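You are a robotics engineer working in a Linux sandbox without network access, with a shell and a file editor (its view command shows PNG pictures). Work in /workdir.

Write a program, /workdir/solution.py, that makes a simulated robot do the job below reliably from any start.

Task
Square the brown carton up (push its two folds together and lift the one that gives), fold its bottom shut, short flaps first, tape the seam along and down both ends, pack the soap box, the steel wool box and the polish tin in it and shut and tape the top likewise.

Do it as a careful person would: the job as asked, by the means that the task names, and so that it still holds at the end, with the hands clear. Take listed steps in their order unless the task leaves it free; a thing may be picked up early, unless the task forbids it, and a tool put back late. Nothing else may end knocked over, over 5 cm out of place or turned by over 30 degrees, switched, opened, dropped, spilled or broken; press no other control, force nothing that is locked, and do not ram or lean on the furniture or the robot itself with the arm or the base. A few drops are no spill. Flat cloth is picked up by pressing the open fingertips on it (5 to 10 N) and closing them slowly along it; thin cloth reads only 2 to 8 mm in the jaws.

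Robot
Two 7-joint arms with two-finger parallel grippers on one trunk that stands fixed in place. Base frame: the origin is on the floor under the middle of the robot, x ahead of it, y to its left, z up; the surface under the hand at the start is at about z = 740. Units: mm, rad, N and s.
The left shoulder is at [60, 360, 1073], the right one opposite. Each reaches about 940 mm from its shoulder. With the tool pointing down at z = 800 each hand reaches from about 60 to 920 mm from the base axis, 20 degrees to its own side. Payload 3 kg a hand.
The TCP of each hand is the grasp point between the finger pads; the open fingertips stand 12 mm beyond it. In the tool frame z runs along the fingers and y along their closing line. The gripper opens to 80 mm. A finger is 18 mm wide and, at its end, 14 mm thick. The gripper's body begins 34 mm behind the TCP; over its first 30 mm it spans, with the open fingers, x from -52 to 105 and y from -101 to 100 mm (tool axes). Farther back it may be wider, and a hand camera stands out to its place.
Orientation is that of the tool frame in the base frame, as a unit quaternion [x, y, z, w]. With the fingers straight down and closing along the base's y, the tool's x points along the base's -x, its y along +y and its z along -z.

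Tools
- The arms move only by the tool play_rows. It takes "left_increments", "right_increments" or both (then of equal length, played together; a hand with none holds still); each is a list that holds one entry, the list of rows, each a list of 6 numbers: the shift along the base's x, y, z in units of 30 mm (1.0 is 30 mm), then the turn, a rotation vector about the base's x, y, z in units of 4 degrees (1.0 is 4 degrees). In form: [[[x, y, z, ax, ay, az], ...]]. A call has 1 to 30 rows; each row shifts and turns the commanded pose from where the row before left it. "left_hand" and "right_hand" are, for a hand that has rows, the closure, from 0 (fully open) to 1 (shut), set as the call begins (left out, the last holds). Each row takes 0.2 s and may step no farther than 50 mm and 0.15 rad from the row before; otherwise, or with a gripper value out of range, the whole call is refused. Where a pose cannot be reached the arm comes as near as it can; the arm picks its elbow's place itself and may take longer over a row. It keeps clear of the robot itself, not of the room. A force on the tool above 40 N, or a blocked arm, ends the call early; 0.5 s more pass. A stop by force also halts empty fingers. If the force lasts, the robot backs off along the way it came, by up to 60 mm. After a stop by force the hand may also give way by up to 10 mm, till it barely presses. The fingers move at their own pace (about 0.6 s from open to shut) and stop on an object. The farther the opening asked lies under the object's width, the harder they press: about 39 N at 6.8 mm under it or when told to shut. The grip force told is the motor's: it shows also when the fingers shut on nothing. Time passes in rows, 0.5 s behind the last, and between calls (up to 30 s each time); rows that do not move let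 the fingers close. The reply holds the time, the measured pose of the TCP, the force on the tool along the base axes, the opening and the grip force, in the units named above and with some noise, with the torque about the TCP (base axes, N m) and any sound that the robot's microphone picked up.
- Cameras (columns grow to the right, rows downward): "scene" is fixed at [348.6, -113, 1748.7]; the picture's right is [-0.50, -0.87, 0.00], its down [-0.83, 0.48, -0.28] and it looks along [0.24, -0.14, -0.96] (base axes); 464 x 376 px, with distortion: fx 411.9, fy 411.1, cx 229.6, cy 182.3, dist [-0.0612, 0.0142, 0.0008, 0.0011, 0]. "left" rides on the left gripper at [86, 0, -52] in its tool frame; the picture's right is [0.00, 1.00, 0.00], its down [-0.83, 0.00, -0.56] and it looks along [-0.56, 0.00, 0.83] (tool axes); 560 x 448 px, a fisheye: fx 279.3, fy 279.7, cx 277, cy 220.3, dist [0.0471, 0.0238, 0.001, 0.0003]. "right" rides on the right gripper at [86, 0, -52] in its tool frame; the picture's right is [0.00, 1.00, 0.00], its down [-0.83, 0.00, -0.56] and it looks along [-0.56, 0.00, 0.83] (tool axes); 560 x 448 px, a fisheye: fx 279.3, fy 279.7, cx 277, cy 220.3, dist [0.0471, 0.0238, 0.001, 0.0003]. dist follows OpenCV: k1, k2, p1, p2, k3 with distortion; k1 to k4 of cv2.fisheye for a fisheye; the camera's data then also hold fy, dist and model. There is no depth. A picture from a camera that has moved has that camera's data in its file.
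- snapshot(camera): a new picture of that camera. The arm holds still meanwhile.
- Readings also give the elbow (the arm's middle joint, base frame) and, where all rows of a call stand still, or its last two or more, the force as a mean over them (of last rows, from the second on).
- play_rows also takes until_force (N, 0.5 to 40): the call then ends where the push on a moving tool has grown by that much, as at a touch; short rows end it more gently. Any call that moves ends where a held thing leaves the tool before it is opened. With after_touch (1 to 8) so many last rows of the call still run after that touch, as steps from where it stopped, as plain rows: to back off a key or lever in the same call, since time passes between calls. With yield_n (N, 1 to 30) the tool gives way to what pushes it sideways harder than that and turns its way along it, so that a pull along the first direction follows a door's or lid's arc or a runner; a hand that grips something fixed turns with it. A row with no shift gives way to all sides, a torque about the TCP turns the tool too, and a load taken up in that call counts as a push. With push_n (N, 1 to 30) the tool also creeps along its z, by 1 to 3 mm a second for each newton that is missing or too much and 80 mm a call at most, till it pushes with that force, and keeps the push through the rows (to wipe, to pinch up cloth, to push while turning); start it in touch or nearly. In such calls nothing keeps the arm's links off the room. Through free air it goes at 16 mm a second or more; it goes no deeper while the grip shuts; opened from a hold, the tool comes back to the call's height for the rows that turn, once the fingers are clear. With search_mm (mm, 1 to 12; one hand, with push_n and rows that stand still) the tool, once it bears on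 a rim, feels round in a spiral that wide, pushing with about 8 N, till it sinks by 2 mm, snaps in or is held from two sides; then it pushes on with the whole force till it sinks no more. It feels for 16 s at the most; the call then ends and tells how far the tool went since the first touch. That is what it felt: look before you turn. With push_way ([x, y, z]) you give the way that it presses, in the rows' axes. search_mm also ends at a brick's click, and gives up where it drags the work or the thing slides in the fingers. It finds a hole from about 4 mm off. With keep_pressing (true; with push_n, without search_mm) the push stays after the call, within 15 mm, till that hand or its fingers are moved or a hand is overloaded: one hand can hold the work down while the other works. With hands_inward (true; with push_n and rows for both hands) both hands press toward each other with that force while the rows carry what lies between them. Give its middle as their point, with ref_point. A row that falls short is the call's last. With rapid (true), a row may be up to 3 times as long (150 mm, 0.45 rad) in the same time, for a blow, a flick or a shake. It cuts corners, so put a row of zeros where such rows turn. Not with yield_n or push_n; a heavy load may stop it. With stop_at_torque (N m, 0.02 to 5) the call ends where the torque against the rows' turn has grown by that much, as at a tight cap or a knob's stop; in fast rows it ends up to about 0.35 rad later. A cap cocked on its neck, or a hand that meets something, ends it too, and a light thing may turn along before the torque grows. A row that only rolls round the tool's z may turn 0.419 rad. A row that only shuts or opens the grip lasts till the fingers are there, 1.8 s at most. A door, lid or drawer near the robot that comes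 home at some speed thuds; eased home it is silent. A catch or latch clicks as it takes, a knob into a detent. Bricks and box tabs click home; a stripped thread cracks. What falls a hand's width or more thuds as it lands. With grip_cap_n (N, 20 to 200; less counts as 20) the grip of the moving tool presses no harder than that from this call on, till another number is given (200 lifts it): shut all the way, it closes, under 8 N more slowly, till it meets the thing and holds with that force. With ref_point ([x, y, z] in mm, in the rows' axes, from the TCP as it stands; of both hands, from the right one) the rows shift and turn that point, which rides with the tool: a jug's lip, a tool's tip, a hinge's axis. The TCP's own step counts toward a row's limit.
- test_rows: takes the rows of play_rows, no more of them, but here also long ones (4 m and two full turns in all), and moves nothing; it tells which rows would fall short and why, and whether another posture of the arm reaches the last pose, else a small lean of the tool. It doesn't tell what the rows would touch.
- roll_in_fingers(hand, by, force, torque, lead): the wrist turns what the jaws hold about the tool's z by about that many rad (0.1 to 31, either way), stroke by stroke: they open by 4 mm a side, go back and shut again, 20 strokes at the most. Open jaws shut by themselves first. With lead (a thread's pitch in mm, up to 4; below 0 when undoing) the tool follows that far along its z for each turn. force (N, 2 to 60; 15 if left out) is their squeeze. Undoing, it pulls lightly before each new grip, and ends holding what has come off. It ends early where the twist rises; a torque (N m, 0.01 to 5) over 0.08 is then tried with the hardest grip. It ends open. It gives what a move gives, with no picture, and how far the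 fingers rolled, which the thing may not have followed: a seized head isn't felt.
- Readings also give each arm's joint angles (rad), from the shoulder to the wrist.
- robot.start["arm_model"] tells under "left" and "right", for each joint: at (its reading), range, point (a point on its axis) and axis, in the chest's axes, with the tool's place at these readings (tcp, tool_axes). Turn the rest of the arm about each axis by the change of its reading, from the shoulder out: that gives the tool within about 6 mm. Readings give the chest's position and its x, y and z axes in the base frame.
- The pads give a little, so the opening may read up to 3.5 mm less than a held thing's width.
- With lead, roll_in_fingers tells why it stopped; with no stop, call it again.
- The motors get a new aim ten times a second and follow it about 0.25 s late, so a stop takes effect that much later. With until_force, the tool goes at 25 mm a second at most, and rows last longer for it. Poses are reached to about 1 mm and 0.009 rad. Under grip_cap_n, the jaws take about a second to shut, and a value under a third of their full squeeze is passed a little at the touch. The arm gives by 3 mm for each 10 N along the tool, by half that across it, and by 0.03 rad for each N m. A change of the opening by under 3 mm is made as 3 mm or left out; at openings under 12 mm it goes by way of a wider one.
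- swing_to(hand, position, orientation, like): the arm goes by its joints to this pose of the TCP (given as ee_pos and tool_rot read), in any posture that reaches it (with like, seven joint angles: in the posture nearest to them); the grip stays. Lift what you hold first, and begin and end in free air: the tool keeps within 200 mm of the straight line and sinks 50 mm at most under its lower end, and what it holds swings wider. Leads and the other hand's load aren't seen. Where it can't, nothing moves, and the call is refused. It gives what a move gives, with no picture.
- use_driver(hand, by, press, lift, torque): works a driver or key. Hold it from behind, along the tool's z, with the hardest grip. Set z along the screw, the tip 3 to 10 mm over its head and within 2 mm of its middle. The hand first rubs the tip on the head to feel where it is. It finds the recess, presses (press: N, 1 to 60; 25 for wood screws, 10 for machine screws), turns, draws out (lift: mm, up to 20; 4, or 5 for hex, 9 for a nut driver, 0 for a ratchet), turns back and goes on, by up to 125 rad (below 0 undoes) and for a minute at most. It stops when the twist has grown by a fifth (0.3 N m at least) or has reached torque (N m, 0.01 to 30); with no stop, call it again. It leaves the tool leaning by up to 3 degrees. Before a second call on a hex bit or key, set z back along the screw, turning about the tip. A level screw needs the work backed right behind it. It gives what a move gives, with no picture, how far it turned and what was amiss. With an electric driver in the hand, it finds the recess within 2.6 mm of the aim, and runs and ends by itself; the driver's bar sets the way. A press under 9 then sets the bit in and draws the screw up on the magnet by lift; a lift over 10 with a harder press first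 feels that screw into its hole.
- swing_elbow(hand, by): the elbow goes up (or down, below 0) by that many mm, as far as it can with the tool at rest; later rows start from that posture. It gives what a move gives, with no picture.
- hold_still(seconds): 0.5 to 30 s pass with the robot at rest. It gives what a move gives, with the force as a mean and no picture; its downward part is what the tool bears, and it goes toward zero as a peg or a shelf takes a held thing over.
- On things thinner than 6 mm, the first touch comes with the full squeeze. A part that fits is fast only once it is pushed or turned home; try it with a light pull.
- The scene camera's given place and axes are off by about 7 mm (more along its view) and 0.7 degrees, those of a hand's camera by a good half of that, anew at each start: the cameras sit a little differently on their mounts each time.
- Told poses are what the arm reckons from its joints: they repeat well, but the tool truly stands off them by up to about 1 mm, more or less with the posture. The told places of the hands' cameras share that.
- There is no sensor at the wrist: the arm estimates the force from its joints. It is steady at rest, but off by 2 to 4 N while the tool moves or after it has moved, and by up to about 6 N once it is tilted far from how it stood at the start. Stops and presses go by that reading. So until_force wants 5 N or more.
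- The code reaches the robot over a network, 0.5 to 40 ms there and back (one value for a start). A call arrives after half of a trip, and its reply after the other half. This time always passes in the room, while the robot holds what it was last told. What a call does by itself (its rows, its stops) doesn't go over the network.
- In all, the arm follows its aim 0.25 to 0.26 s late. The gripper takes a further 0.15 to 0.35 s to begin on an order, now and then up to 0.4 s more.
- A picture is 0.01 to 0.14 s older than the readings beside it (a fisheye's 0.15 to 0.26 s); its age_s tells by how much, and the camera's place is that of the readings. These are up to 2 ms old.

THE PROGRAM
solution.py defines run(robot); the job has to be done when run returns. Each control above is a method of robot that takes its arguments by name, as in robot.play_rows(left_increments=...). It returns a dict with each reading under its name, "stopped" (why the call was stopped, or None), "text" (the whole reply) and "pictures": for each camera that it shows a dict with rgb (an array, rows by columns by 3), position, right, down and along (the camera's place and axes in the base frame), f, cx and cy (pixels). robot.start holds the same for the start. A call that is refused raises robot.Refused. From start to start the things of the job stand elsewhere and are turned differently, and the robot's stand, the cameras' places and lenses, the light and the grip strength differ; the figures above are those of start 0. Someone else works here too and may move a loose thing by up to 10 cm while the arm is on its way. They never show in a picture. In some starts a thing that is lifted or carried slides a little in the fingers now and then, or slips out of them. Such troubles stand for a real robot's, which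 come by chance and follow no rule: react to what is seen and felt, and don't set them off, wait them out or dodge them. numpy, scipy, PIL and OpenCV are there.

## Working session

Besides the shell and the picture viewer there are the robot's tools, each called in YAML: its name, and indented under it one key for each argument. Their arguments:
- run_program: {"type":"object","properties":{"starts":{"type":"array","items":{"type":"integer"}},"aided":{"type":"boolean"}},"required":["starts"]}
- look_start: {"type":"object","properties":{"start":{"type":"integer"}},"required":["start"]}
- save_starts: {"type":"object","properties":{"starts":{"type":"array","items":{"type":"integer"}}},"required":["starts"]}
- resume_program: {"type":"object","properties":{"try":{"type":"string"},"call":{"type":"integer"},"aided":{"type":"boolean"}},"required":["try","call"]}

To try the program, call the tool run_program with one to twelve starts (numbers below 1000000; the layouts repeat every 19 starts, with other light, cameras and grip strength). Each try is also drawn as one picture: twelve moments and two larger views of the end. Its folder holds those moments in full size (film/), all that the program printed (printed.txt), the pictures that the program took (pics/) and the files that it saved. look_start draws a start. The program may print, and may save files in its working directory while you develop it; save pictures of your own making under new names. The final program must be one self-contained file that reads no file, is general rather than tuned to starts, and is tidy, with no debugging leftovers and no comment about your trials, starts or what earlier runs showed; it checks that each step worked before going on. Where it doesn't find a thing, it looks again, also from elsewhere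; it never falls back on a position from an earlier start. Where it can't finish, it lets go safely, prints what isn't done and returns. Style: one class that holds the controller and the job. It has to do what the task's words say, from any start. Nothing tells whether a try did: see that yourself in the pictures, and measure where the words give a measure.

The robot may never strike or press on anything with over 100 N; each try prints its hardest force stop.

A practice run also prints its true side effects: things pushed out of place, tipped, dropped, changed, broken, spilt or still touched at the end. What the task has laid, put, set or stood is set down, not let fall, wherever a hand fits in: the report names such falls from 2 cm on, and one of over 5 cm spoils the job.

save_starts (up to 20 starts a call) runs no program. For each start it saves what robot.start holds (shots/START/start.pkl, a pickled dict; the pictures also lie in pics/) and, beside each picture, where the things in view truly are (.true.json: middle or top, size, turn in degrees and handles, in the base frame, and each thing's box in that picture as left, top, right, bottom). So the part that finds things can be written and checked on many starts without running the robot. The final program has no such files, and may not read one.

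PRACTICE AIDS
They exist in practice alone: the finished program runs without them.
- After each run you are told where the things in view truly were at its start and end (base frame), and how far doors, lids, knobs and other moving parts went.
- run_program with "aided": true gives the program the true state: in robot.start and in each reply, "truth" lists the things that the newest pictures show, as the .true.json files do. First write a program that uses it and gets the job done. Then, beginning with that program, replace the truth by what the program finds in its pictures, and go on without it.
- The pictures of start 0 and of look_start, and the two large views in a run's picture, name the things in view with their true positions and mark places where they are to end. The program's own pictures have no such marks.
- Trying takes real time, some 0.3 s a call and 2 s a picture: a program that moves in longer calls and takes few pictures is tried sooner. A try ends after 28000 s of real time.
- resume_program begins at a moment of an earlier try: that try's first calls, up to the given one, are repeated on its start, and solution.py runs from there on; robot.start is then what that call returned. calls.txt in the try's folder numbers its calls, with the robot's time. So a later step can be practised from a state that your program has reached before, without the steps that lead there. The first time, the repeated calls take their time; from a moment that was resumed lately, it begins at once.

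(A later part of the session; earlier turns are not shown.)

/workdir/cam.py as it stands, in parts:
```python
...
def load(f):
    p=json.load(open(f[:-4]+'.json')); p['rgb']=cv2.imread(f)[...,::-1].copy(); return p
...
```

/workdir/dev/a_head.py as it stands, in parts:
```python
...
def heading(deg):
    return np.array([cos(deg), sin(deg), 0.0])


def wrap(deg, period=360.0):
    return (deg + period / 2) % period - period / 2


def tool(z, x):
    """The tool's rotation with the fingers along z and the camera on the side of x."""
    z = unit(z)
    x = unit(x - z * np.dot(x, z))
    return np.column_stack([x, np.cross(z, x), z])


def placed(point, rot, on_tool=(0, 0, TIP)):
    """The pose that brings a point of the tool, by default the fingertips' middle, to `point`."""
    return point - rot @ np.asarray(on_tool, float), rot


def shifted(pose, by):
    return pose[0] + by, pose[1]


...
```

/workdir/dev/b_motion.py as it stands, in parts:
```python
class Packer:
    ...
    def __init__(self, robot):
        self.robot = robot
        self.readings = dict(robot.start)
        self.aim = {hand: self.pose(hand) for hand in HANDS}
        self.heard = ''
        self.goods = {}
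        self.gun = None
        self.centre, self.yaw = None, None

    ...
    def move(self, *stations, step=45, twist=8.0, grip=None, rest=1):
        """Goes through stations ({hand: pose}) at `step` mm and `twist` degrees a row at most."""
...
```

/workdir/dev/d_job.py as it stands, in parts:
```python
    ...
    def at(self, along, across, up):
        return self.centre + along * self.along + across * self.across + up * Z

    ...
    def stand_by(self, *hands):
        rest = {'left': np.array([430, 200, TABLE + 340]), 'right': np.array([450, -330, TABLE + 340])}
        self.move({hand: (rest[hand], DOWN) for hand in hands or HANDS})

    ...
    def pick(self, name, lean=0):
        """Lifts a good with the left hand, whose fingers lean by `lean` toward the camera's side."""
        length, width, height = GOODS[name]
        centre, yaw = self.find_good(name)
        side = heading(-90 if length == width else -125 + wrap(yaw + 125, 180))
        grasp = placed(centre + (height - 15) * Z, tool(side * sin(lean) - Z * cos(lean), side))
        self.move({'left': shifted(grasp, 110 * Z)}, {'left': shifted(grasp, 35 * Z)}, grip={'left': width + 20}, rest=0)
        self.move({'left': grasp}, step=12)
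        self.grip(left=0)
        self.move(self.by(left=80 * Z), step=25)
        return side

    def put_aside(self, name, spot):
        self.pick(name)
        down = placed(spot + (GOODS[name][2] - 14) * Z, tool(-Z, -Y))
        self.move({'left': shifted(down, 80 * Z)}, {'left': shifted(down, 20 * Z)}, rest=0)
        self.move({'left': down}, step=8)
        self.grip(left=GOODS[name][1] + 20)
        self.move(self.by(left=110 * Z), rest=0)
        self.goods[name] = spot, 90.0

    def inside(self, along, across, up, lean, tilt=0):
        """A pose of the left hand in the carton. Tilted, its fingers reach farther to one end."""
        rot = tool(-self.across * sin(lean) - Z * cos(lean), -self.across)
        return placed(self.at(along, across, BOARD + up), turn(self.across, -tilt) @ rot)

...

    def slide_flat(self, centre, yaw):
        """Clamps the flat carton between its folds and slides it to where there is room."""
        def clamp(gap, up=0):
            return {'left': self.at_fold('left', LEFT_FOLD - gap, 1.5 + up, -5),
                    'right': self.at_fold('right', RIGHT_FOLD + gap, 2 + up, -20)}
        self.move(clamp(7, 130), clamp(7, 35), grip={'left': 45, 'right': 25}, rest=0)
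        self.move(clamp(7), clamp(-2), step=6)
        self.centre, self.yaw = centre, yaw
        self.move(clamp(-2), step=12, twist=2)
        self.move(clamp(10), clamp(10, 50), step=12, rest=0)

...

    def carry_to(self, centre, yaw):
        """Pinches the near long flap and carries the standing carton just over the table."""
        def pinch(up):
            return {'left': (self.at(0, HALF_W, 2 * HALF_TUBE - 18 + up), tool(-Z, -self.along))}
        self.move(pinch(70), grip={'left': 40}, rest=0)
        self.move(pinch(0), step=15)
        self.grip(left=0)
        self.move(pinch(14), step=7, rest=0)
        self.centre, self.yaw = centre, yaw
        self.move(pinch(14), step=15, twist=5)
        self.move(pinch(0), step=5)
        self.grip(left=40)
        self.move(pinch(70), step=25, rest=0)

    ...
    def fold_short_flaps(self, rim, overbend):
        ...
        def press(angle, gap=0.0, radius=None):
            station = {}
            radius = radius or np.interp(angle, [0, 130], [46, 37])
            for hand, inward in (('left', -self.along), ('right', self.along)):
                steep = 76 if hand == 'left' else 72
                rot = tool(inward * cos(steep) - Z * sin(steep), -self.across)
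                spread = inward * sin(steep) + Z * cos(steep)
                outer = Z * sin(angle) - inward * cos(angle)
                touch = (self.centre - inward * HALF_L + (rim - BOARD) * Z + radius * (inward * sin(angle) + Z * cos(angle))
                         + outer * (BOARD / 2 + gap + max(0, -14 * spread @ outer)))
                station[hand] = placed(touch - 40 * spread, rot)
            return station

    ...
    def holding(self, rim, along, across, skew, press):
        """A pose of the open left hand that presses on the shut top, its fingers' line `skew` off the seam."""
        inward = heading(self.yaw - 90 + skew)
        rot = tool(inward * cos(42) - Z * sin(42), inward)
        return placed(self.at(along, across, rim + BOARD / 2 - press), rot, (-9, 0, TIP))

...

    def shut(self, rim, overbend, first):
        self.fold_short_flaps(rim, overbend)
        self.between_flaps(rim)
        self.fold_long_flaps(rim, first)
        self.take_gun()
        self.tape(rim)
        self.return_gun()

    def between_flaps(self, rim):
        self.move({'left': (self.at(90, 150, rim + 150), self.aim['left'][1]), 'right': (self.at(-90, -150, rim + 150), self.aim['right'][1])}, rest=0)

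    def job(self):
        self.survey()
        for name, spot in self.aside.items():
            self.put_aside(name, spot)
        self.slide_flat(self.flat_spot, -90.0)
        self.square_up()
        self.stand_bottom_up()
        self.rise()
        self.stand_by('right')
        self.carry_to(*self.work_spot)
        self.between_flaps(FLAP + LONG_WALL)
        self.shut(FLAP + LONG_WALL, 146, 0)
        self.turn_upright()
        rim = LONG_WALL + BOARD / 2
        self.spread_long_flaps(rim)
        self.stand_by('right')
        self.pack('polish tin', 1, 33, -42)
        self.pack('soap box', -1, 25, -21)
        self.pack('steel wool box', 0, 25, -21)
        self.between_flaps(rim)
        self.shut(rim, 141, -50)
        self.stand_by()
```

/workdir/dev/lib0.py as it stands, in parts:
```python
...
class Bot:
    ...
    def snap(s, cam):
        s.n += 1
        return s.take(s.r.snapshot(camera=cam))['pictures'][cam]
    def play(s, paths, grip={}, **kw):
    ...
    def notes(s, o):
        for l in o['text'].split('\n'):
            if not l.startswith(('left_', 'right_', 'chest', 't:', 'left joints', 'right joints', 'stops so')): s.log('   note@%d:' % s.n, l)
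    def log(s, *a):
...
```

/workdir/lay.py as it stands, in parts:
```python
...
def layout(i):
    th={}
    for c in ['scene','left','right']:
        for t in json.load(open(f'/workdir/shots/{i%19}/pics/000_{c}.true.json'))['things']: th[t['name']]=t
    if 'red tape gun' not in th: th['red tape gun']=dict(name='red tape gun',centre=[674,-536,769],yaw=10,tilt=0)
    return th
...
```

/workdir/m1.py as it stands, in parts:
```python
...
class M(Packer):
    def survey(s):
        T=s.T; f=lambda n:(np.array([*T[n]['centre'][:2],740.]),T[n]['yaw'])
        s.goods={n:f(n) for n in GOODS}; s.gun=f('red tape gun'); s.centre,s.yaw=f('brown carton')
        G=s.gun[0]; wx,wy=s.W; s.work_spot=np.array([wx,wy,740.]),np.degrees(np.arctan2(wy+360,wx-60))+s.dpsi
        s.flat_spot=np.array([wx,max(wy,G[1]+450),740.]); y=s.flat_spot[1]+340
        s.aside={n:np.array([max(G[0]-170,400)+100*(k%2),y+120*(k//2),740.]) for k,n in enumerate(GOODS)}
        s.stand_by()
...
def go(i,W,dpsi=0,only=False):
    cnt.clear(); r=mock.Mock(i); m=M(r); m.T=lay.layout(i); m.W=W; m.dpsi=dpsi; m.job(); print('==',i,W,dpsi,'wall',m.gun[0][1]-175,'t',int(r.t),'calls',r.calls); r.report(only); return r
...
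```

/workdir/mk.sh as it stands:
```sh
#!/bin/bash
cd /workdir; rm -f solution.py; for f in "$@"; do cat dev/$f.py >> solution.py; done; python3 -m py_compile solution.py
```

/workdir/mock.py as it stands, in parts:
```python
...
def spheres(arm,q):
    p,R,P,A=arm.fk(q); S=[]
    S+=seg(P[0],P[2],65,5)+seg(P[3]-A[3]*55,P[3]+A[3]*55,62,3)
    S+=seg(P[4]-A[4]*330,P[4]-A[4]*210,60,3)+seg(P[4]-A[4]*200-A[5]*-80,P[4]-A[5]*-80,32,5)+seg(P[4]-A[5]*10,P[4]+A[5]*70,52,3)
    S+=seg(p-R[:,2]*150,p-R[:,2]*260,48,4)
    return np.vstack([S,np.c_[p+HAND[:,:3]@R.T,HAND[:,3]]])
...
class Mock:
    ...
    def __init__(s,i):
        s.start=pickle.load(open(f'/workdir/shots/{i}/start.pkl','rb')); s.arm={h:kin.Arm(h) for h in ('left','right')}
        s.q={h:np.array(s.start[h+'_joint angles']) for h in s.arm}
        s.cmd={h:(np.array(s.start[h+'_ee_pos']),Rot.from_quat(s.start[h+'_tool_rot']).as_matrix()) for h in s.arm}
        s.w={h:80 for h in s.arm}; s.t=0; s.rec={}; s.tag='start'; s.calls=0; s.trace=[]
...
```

View /workdir/start0/pics/000_scene.png

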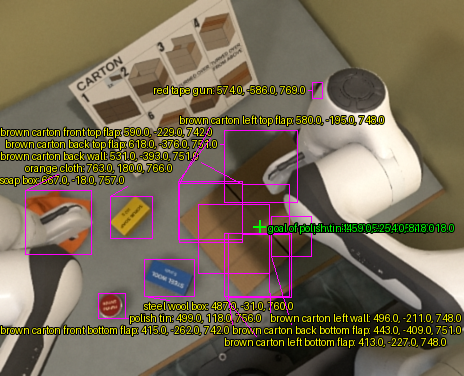

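```bash
cd /workdir && ls runs; ls runs/018*; ls runs/018*/film
```

```text
002_start0
003_start0
004_start9
005_start9
006_start9
007_start9
008_start9
009_start9
010_start9
011_start9
012_start9
013_start9
014_start0
014_start11
014_start12
014_start17
014_start18
014_start7
015_start9
016_start9
017_start9
018_start9
019_start0
calls.txt
film
film.png
log.txt
pics
printed.txt
solution.py
00_225s.png
01_239s.png
02_239s.png
03_254s.png
04_268s.png
05_268s.png
06_282s.png
07_282s.png
08_292s.png
09_302s.png
10_302s.png
11_302s.png
```

```bash
cd /workdir && python3 - <<'E'
s=open('mock.py').read()
s=s.replace("p,R,P,A=arm.fk(q); S=[]","p,R,P,A=arm.fk(q); S=[]\n    if arm.h=='left': A=-A")
open('mock.py','w').write(s)
E
sed -n '/^def run/,$p' runs/015_start9/solution.py | head -70; cat runs/015_start9/log.txt | sed 's/  */ /g' | cut -c1-230 | head -30
```

```text
def run(robot):
    b = Bot(robot)
    P=np.array([558,-190,0.])
    def pose(n, half, zh, ang, r, beta, off=0):
        be=np.radians(beta); t=np.radians(ang)
        z=n*np.cos(be)-Z*np.sin(be); up=n*np.sin(be)+Z*np.cos(be)
        R=frame(z, x=-X)
        e=n*np.sin(t)+Z*np.cos(t); m=-n*np.cos(t)+Z*np.sin(t)
        c=P-n*half+zh*Z+e*r+m*(1.75+off+max(0,-14*up@m))
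        return c-12*z-40*up, R
    def both(ang,r,off=0): return {h:pose(n,112,913,ang,r,np.interp(ang,[60,130],[62,70]),off) for h,n in (('left',-Y),('right',Y))}
    rr=lambda t: np.interp(t,[0,60,130],[45,42,38])
    def arc(t0,t1,hold=2):
        Q=[both(t,rr(t)) for t in np.linspace(t0,t1,int(abs(t1-t0)/9)+2)[1:]]
        b.play({h:[p[h] for p in Q]+[Q[-1][h]]*hold for h in Q[0]}); b.state('arc%d t%.0f'%(t1,b.o['t']))
    b.move(**both(0,100,40),grip={'left':80,'right':80},hold=1); b.state('above')
    b.move(**both(0,45,3),hold=2); b.state('beside')
    arc(0,45); arc(45,90); arc(90,130); arc(130,137); arc(137,55)
    for w in (4,10,25):
        arc(55,137)
        b.move(**both(137,38),hold=w*5-1); b.state('held%d'%w); arc(137,55,0); arc(55,55,5); arc(55,55,25)
    b.move(**both(0,100,40),hold=1); b.state('above')
above @1 l e[ 0. -0.4 -0. ] F[-2.2 -2. 0.7] w80.0 r e[ 0.9 -0.4 -0.4] F[ 0. -1.4 0.4] w80.0 | C[481, -190, 866] y-90.0 t90 bbf0 fbf0 lbf0 rbf0 btf1 ftf0 ltf0 rtf0 bw90 lw89 rw89
beside @2 l e[-0.4 -0.8 -0.3] F[-2.8 -0.7 -0.4] w80.0 r e[ 0.9 -0.1 -0.7] F[-0.7 -2.6 0.1] w80.0 | C[481, -190, 866] y-90.0 t90 bbf0 fbf0 lbf0 rbf0 btf1 ftf0 ltf0 rtf0 bw90 lw89 rw89
arc45 t96 @3 l e[ 0.4 0.6 -0.2] F[-2.4 4.8 -0.3] w79.4 r e[ 1. -2. 0.4] F[ 0.3 -7. 3.1] w79.4 | C[481, -189, 866] y-90.0 t90 bbf0 fbf0 lbf44 rbf42 btf1 ftf0 ltf0 rtf0 bw90 lw89 rw89
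arc90 t98 @4 l e[ 0.7 -0.9 2.2] F[-0.8 -1.6 4.8] w80.0 r e[1. 0.2 1.6] F[-2. -1.5 5.9] w80.0 | C[482, -189, 866] y-90.0 t90 bbf0 fbf0 lbf86 rbf87 btf0 ftf0 ltf0 rtf0 bw90 lw89 rw89
arc130 t100 @5 l e[-0.3 -2.6 1.4] F[-1.3 -4.9 2.9] w80.0 r e[0.7 1.6 0.8] F[0.4 1.7 4.2] w80.0 | C[481, -189, 866] y-90.0 t90 bbf0 fbf0 lbf126 rbf127 btf0 ftf1 ltf0 rtf0 bw90 lw89 rw89
arc137 t101 @6 l e[-0.3 -2.5 1.1] F[-1.3 -5.4 2.5] w80.0 r e[0.8 1.6 0.4] F[-0.4 3.5 3.5] w80.0 | C[481, -189, 866] y-90.0 t90 bbf0 fbf0 lbf133 rbf134 btf0 ftf1 ltf0 rtf0 bw90 lw89 rw89
arc55 t104 @7 l e[ 0.5 -0.5 0. ] F[-1.8 -2.3 -0.7] w80.0 r e[ 0.9 -0.7 -0.3] F[-0.6 -2.3 0. ] w80.0 | C[481, -189, 866] y-90.0 t90 bbf0 fbf0 lbf70 rbf71 btf0 ftf1 ltf0 rtf0 bw91 lw89 rw89
arc137 t107 @8 l e[-0.1 -2. 0.5] F[-0.9 -6.4 2. ] w80.0 r e[0.7 0.6 0.2] F[-1.4 1.9 4.4] w80.0 | C[480, -189, 866] y-90.0 t90 bbf0 fbf0 lbf134 rbf136 btf0 ftf1 ltf0 rtf0 bw91 lw88 rw88
held4 @9 l e[-0.1 -1.8 0.4] F[-1. -6.3 1.7] w80.0 r e[0.7 0.6 0.2] F[-1.6 1.8 4.3] w80.0 | C[480, -189, 866] y-90.0 t90 bbf0 fbf0 lbf135 rbf136 btf0 ftf1 ltf0 rtf0 bw91 lw88 rw88
arc55 t114 @10 l e[ 0.6 -0.9 0.3] F[-1.1 -2.5 -0.3] w80.0 r e[ 0.4 -0.2 -0.5] F[ 0.3 -1.4 -0.2] w80.0 | C[481, -189, 866] y-90.0 t90 bbf0 fbf0 lbf80 rbf80 btf0 ftf0 ltf0 rtf0 bw91 lw88 rw88
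arc55 t116 @11 l e[ 0.2 -0.7 0.1] F[-1.2 -1.8 -0.4] w80.0 r e[ 0.3 0. -0.6] F[ 0.5 -1.4 -0.2] w80.0 | C[481, -189, 866] y-90.0 t90 bbf0 fbf0 lbf80 rbf80 btf0 ftf0 ltf0 rtf0 bw91 lw88 rw88
arc55 t122 @12 l e[ 0.2 -0.7 0.1] F[-1.1 -1.8 -0.3] w80.0 r e[ 0.3 0. -0.6] F[ 0.4 -1.5 0. ] w80.0 | C[481, -189, 866] y-90.0 t90 bbf0 fbf0 lbf80 rbf80 btf0 ftf0 ltf0 rtf0 bw91 lw88 rw88
arc137 t124 @13 l e[ 0.1 -1.3 0. ] F[-1.3 -5.4 2.5] w80.0 r e[0.8 0.3 0.1] F[0.2 1.2 3.1] w80.0 | C[480, -188, 866] y-90.0 t90 bbf0 fbf0 lbf135 rbf137 btf0 ftf0 ltf0 rtf0 bw91 lw88 rw88
held10 @15 l e[ 0.1 -1.2 0. ] F[-1.5 -5.5 2.4] w80.0 r e[0.7 0.2 0. ] F[-0.1 0.8 3.1] w80.0 | C[480, -188, 866] y-90.0 t90 bbf0 fbf0 lbf135 rbf137 btf0 ftf0 ltf0 rtf0 bw91 lw88 rw88
arc55 t138 @16 l e[ 0.2 -0.6 -0.2] F[-2.6 -2.3 -1.6] w80.0 r e[ 0.4 0.1 -0.3] F[ 0.1 -2.1 0.4] w80.0 | C[480, -188, 866] y-90.0 t90 bbf0 fbf0 lbf82 rbf83 btf0 ftf0 ltf0 rtf0 bw91 lw88 rw88
arc55 t140 @17 l e[ 0.2 -0.5 -0.2] F[-2.6 -2.4 -1.4] w80.0 r e[ 0.4 0. -0.2] F[-0.1 -2.2 0.4] w80.0 | C[480, -188, 866] y-90.0 t90 bbf0 fbf0 lbf82 rbf83 btf0 ftf0 ltf0 rtf0 bw91 lw88 rw88
arc55 t145 @18 l e[ 0.2 -0.5 -0.2] F[-2.3 -2.4 -1.1] w80.0 r e[ 0.4 0.1 -0.2] F[ 0. -2.1 0.4] w80.0 | C[480, -188, 866] y-90.0 t90 bbf0 fbf0 lbf82 rbf83 btf0 ftf0 ltf0 rtf0 bw91 lw88 rw88
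arc137 t148 @19 l e[-0.5 -1.4 0.9] F[-0.8 -3.5 3.2] w80.0 r e[ 0.5 0.5 -0.1] F[-0.2 2.7 3.1] w80.0 | C[480, -189, 866] y-89.0 t90 bbf0 fbf0 lbf134 rbf136 btf0 ftf1 ltf0 rtf0 bw91 lw88 rw88
held25 @24 l e[-0.4 -1.2 0.6] F[-0.7 -4. 3. ] w80.0 r e[ 0.6 0.4 -0.1] F[-0.1 2.4 3.2] w80.0 | C[480, -189, 866] y-89.0 t90 bbf0 fbf0 lbf135 rbf136 btf0 ftf0 ltf0 rtf0 bw91 lw88 rw88
arc55 t178 @25 l e[-0.3 -0.2 -0.2] F[-1.3 -1.2 -0.9] w80.0 r e[ 1.2 -0.6 -0.1] F[-0.8 -2. -0.1] w80.0 | C[480, -189, 866] y-89.0 t90 bbf0 fbf0 lbf82 rbf83 btf0 ftf0 ltf0 rtf0 bw91 lw88 rw88
arc55 t180 @26 l e[-0.3 -0.3 -0.2] F[-1.5 -1.2 -0.7] w80.0 r e[ 1.1 -0.3 -0.2] F[-0.8 -2.1 0.2] w80.0 | C[480, -189, 866] y-89.0 t90 bbf0 fbf0 lbf82 rbf83 btf0 ftf0 ltf0 rtf0 bw91 lw88 rw88
arc55 t186 @27 l e[-0.3 -0.3 -0.2] F[-1.5 -1.1 -0.9] w80.0 r e[ 1.1 -0.3 -0.2] F[-0.9 -2.1 0.1] w80.0 | C[480, -189, 866] y-89.0 t90 bbf0 fbf0 lbf82 rbf83 btf0 ftf0 ltf0 rtf0 bw91 lw88 rw88
above @28 l e[ 0.1 -0.6 -0.1] F[-1.4 -0.7 -1. ] w80.0 r e[ 0.2 -0.3 -0.2] F[-0.3 -2.1 0.9] w80.0 | C[480, -189, 866] y-89.0 t90 bbf0 fbf0 lbf82 rbf83 btf0 ftf0 ltf0 rtf0 bw91 lw88 rw88
```

View /workdir/runs/018_start9/film.png

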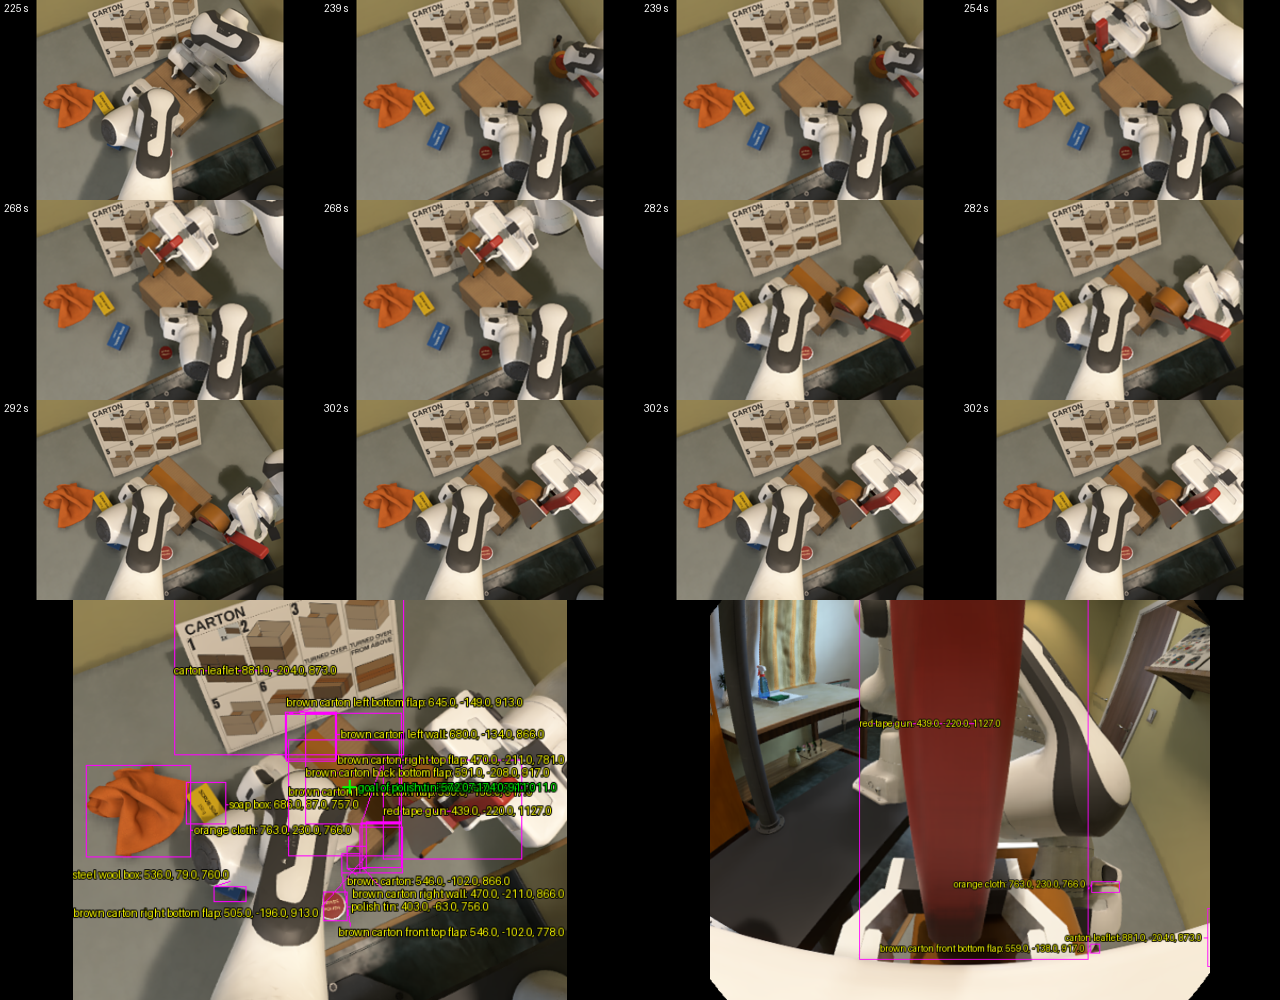

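```bash
cd /workdir && python3 - <<'E'
s=open('dev/d_job.py').read()
s=s.replace("side = heading(-90 if length == width else -125 + wrap(yaw + 125, 180))","side = heading(150 if length == width else 140 + wrap(yaw - 140, 180))")
s=s.replace("tool(-Z, -Y))\n        self.move({'left': shifted(down, 80","DOWN)\n        self.move({'left': shifted(down, 80")
s=s.replace("self.goods[name] = spot, 90.0","self.goods[name] = spot, 0.0")
s=s.replace("rot = tool(-self.across * sin(lean) - Z * cos(lean), -self.across)\n        return placed(self.at(along, across, BOARD","rot = tool(self.across * sin(lean) - Z * cos(lean), self.across)\n        return placed(self.at(along, across, BOARD")
s=s.replace("33, -42)","33, 42)").replace("25, -21)","25, 21)")
s=s.replace("""                rot = tool(inward * cos(steep) - Z * sin(steep), -self.across)
                spread""","""                rot = tool(inward * cos(steep) - Z * sin(steep), np.cross(inward, Z))
                spread""")
s=s.replace("""        rot = tool(inward * cos(steep) - Z * sin(steep), -self.across)
        normal""","""        rot = tool(inward * cos(steep) - Z * sin(steep), -inward)
        normal""")
s=s.replace("""Z * sin(42), inward)
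        return placed(self.at(along, across, rim + BOARD / 2 - press), rot, (-9, 0, TIP))""","""Z * sin(42), -inward)
        return placed(self.at(along, across, rim + BOARD / 2 - press), rot, (9, 0, TIP))""")
open('dev/d_job.py','w').write(s)
E
python3 -c "
import m1; m1.go(9,(560,-110))"
```

```text
== 9 (560, -110) 0 wall -711.0 t 475 calls 200
  start            t   0 L 0.53 j4 R 0.42 j4 err 0/0 arms  324 wrist/wrist ymin -475 elbow z 268 lupper dq 0.13l
  put_aside1       t   2 L 0.18 j4 R 0.50 j4 err 0/0 arms  263 wrist/bar   ymin -475 elbow z  61 lbar   dq 0.20l
  put_aside2       t  15 L 0.28 j4 R 0.50 j4 err 0/0 arms  264 wrist/bar   ymin -475 elbow z  67 lbar   dq 0.12l
  put_aside3       t  27 L 0.14 j4 R 0.50 j4 err 0/0 arms  124 l7/bar      ymin -475 elbow z  59 lbar   dq 0.37l
  slide_flat1      t  41 L 0.19 j4 R 0.49 j4 err 0/0 arms  163 l7/l7       ymin -478 elbow z  43 rbar   dq 0.14l
! square_up1       t  52 L 0.65 j2 R 0.65 j4 err 0/0 arms  162 block/bar   ymin -509 elbow z   3 lcam   dq 0.10r
! quarter_turn1    t  96 L 0.06 j7 R 0.17 j7 err 0/0 arms  274 cam/block   ymin -536 l7    z  37 lbar   dq 0.22r
! carry_to1        t 114 L 0.00 j7 R 0.50 j4 err 97/0 arms   37 cam/bar     ymin -431 bar   z 265 lbar   dq 0.28l
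  between_flaps1   t 129 L 1.12 j7 R 0.59 j4 err 0/0 arms  117 wrist/wrist ymin -449 elbow z 268 lupper dq 0.11r
! fold_short_fl1   t 130 L 0.00 j4 R 0.08 j4 err 39/0 arms   64 bar/bar     ymin -509 elbow z 152 rbar   dq 0.68l
  between_flaps2   t 155 L 0.95 j4 R 0.28 j4 err 0/0 arms  151 bar/bar     ymin -492 elbow z 268 lupper dq 0.30l
! fold_long_fla1   t 156 L 0.00 j5 R 0.64 j4 err 1/0 arms   71 bar/bar     ymin -485 elbow z 146 lcam   dq 0.33l
! take_gun1        t 173 L 0.00 j5 R 0.70 j4 err 0/0 arms  166 bar/bar     ymin -659 bar   z  59 rbar   dq 0.14r
! tape1            t 184 L 0.00 j5 R 0.43 j4 err 0/0 arms   45 wrist/elbow ymin -605 bar   z 145 lcam   dq 0.20l
  return_gun1      t 228 L 0.56 j4 R 0.68 j4 err 0/0 arms  252 block/bar   ymin -659 bar   z  59 rbar   dq 0.13r
! quarter_turn2    t 240 L 0.00 j5 R 0.17 j7 err 43/0 arms  205 cam/block   ymin -614 bar   z  51 lbar   dq 0.21r
! quarter_turn3    t 253 L 0.00 j5 R 0.00 j7 err 82/53 arms  196 cam/fore    ymin -536 l7    z  15 rcam   dq 0.21l
! spread_long_f1   t 266 L 0.00 j5 R 0.36 j2 err 351/0 arms   21 wrist/fore  ymin -446 l7    z 127 lbar   dq 0.26l
! pack1            t 286 L 0.00 j5 R 0.36 j2 err 1075/0 arms  -76 fore/fore   ymin -431 bar   z -53 lbar   dq 0.61l
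! pack2            t 314 L 0.00 j6 R 0.36 j2 err 2411/0 arms  -80 fore/fore   ymin -431 bar   z -43 lbar   dq 1.42l
! pack3            t 341 L 0.00 j1 R 0.36 j2 err 2352/0 arms  256 upper/upper ymin -431 bar   z 268 lupper dq 0.53l
! between_flaps3   t 359 L 0.00 j1 R 0.36 j2 err 2246/0 arms  263 upper/upper ymin -425 upper z 268 lupper dq 0.08r
! fold_short_fl2   t 361 L 0.00 j1 R 0.18 j4 err 2317/0 arms  228 upper/fore  ymin -425 upper z  80 rbar   dq 0.14r
! between_flaps4   t 386 L 0.00 j1 R 0.32 j4 err 2224/0 arms  243 upper/fore  ymin -425 upper z 247 rbar   dq 0.16r
! fold_long_fla2   t 387 L 0.00 j1 R 0.58 j2 err 2197/0 arms  281 upper/upper ymin -484 l7    z  72 rcam   dq 0.15r
! take_gun2        t 407 L 0.00 j1 R 0.31 j2 err 0/0 arms  351 upper/upper ymin -659 bar   z  59 rbar   dq 0.10r
! tape2            t 417 L 0.00 j1 R 0.51 j2 err 2192/0 arms  353 upper/upper ymin -605 bar   z 105 rbar   dq 0.17r
! return_gun2      t 462 L 0.00 j1 R 0.52 j2 err 2129/0 arms  278 upper/elbow ymin -659 bar   z  59 rbar   dq 1.01l
```

```bash
cd /workdir && python3 - <<'E'
s=open('dev/d_job.py').read()
i=s.index("    def shut(self, rim")
s=s[:i]+'''    def between_flaps(self, rim):
        self.move({'left': (self.at(90, 150, rim + 150), self.aim['left'][1]), 'right': (self.at(-90, -150, rim + 150), self.aim['right'][1])}, rest=0)

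    def steps(self):
        def shut(rim, overbend, first):
            return [(self.fold_short_flaps, rim, overbend), (self.between_flaps, rim), (self.fold_long_flaps, rim, first),
                    (self.take_gun,), (self.tape, rim), (self.return_gun,)]
        high, low = FLAP + LONG_WALL, LONG_WALL + BOARD / 2
        return [(self.survey,), *[(self.put_aside, name) for name in GOODS], (self.slide_flat,), (self.square_up,),
                (self.stand_bottom_up,), (self.rise,), (self.stand_by, 'right'), (self.carry_to,), (self.between_flaps, high), *shut(high, 146, 0),
                (self.turn_upright,), (self.spread_long_flaps, low), (self.stand_by, 'right'),
                (self.pack, 'polish tin', 1, 33, 42), (self.pack, 'soap box', -1, 25, 21), (self.pack, 'steel wool box', 0, 25, 21),
                (self.between_flaps, low), *shut(low, 141, -50), (self.stand_by,)]
'''
s=s.replace("def put_aside(self, name, spot):\n","def put_aside(self, name):\n        spot = self.aside[name]\n")
s=s.replace("def slide_flat(self, centre, yaw):","def slide_flat(self):").replace("""        self.centre, self.yaw = centre, yaw
        self.move(clamp(-2)""","""        self.centre, self.yaw = self.flat_spot, -90.0
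        self.move(clamp(-2)""")
s=s.replace("def carry_to(self, centre, yaw):","def carry_to(self):").replace("self.centre, self.yaw = centre, yaw\n        self.move(pinch(14), step=15","self.centre, self.yaw = self.work_spot\n        self.move(pinch(14), step=15")
s=s.replace("tool(-Z, -self.along))}","tool(-Z, self.along))}")
open('dev/d_job.py','w').write(s)
E
cat > dev/y_dev.py <<'E'


# ======================================================================== development harness
import pickle, os, time, traceback
np.set_printoptions(precision=1, suppress=True, linewidth=250)


class Tap:
    """wraps the robot: numbers and records every call"""
    def __init__(s, robot, n=0):
        s._r = robot; s.start = robot.start; s.Refused = robot.Refused; s.n = n; s.tag = ''; s.rec = []; s.T = {}; s.o = dict(robot.start); s.take(robot.start); s.owner = None
    def take(s, o):
        s.o.update(o)
        for t in o.get('truth') or []: s.T[t['name']] = t
    def __getattr__(s, name):
        f = getattr(s._r, name)
        def g(**k):
            s.n += 1
            try: o = f(**k)
            except s.Refused as e:
                log('   REFUSED@%d' % s.n, name, e); raise
            s.take(o)
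            s.rec.append((s.n, s.tag, name, k, {a: b for a, b in o.items() if a != 'pictures'}))
            if name == 'snapshot':
                c = k['camera']; pickle.dump(o, open('snap_%03d_%s.pkl' % (s.n, c), 'wb'))
            elif name != 'test_rows': s.state(o)
            return o
        return g
    def state(s, o):
        T = {t['name']: t for t in o.get('truth') or []}; c = T.get('brown carton')
        t = '%s @%d ' % (s.tag[:9], s.n)
        for h in HANDS:
            q = np.array(o[h + '_joint angles']); lim = np.array(LIM); m = np.minimum(q - lim[:, 0], lim[:, 1] - q)
            t += '%s F%s w%.0f%s ' % (h[0].upper(), str(np.round(o[h + '_force']).astype(int).tolist()).replace(' ', ''), o[h + '_width'], ' j%d:%.2f' % (m.argmin() + 1, m.min()) if m.min() < 0.2 else '')
        if c: t += '| %s y%.0f t%s ' % (str([int(v) for v in c['centre']]).replace(' ', ''), c.get('yaw'), c.get('tilt'))
        g = lambda *ns: ','.join('%d' % T['brown carton ' + n]['now'] if 'brown carton ' + n in T else '?' for n in ns)
        t += 'B' + g(*[a + ' bottom flap' for a in ('back', 'front', 'left', 'right')]) + ' T' + g(*[a + ' top flap' for a in ('back', 'front', 'left', 'right')]) + ' W' + g('left wall')
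        log(t)
        for l in o['text'].split('\n'):
            if not l.startswith(('left_', 'right_', 'chest', 't:', 'left joints', 'right joints', 'stops so')): log('   note:', l[:300])
LIM = [[-2.86234, 2.86234], [-1.72788, 1.72788], [-2.86234, 2.86234], [0.10472, 3.03687], [-2.86234, 2.86234], [-0.57596, 3.12414], [-3.64774, 2.07694]]


def log(*a):
    with open('log.txt', 'a') as f: print(*a, file=f)


class Dev(Packer):
    def true(s, n):
        t = s.robot.T.get(n) or LAYOUT[n]
        return np.array([*t['centre'][:2], TABLE], float), float(t['yaw'])
    def shot(s, *cams):
        for c in cams: s.robot.snapshot(camera=c)
    def goods_state(s):
        log('   goods', *['%s %s y%s t%s;' % (n[:4], s.robot.T[n]['centre'], s.robot.T[n].get('yaw'), s.robot.T[n].get('tilt')) for n in list(GOODS) + ['red tape gun'] if n in s.robot.T])


class Aided(Dev):
    def survey(s):
        s.goods = {n: s.true(n) for n in GOODS}; s.gun = s.true('red tape gun'); s.centre, s.yaw = s.true('brown carton')
        G = s.gun[0]; wx, wy, psi = WORK(G)
        s.work_spot = np.array([wx, wy, 740.]), psi
        s.flat_spot = np.array([wx, max(wy, G[1] + 450), 740.]); y = s.flat_spot[1] + 340
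        s.aside = {n: np.array([max(G[0] - 170, 440) + 110 * (k % 2), y + 120 * (k // 2) + 60 * (k % 2), 740.]) for k, n in enumerate(GOODS)}
        s.stand_by()
    def find_good(s, n): return s.true(n)
    def find_gun(s): return s.true('red tape gun')


def drive(robot, cls, resume=None, first=0, last=99, after=None):
    global LAYOUT, START
    import sys; sys.path.insert(0, '/workdir'); import lay
    START = int(os.getcwd().split('start')[-1].split('_')[0]) if 'start' in os.getcwd() else robot.layout
    LAYOUT = lay.layout(START); states = {}
    tap = Tap(robot); p = cls(tap)
    if resume:
        states = pickle.load(open('/workdir/runs/%s_start%d/states.pkl' % (resume, START), 'rb'))
        tap.n, saved, T = states[first]; p.__dict__.update(saved); tap.T = {**T, **tap.T}
    try:
        for i, (f, *a) in enumerate(p.steps()):
            if i < first: continue
            states[i] = pickle.loads(pickle.dumps((tap.n, {k: v for k, v in p.__dict__.items() if k not in ('robot', 'readings')}, tap.T)))
            log('== step %d %s %s after call %d t=%.0f' % (i, f.__name__, a, tap.n, tap.o['t']))
            if i > last: break
            tap.tag = f.__name__; f(*a)
            if after: after(p, i, f.__name__)
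    except Exception as e:
        log('FAILED', traceback.format_exc()[-900:] if not isinstance(e, Trouble) else e); p.shot('scene', 'left', 'right')
    pickle.dump(states, open('states.pkl', 'wb')); pickle.dump(tap.rec, open('rec.pkl', 'wb'))
    return p
E
cat > dev/z_run.py <<'E'


def WORK(G):
    wx = max(480, G[0] - 130); wy = np.interp(wx, [480, 594], [-10, -60])
    return wx, wy, np.degrees(np.arctan2(wy + 360, wx - 60))


def run(robot):
    drive(robot, Aided, after=lambda p, i, n: p.goods_state() if n in ('put_aside', 'pack', 'return_gun') else None)
E
./mk.sh a_head b_motion d_job y_dev z_run
```

```text
(no output)
```

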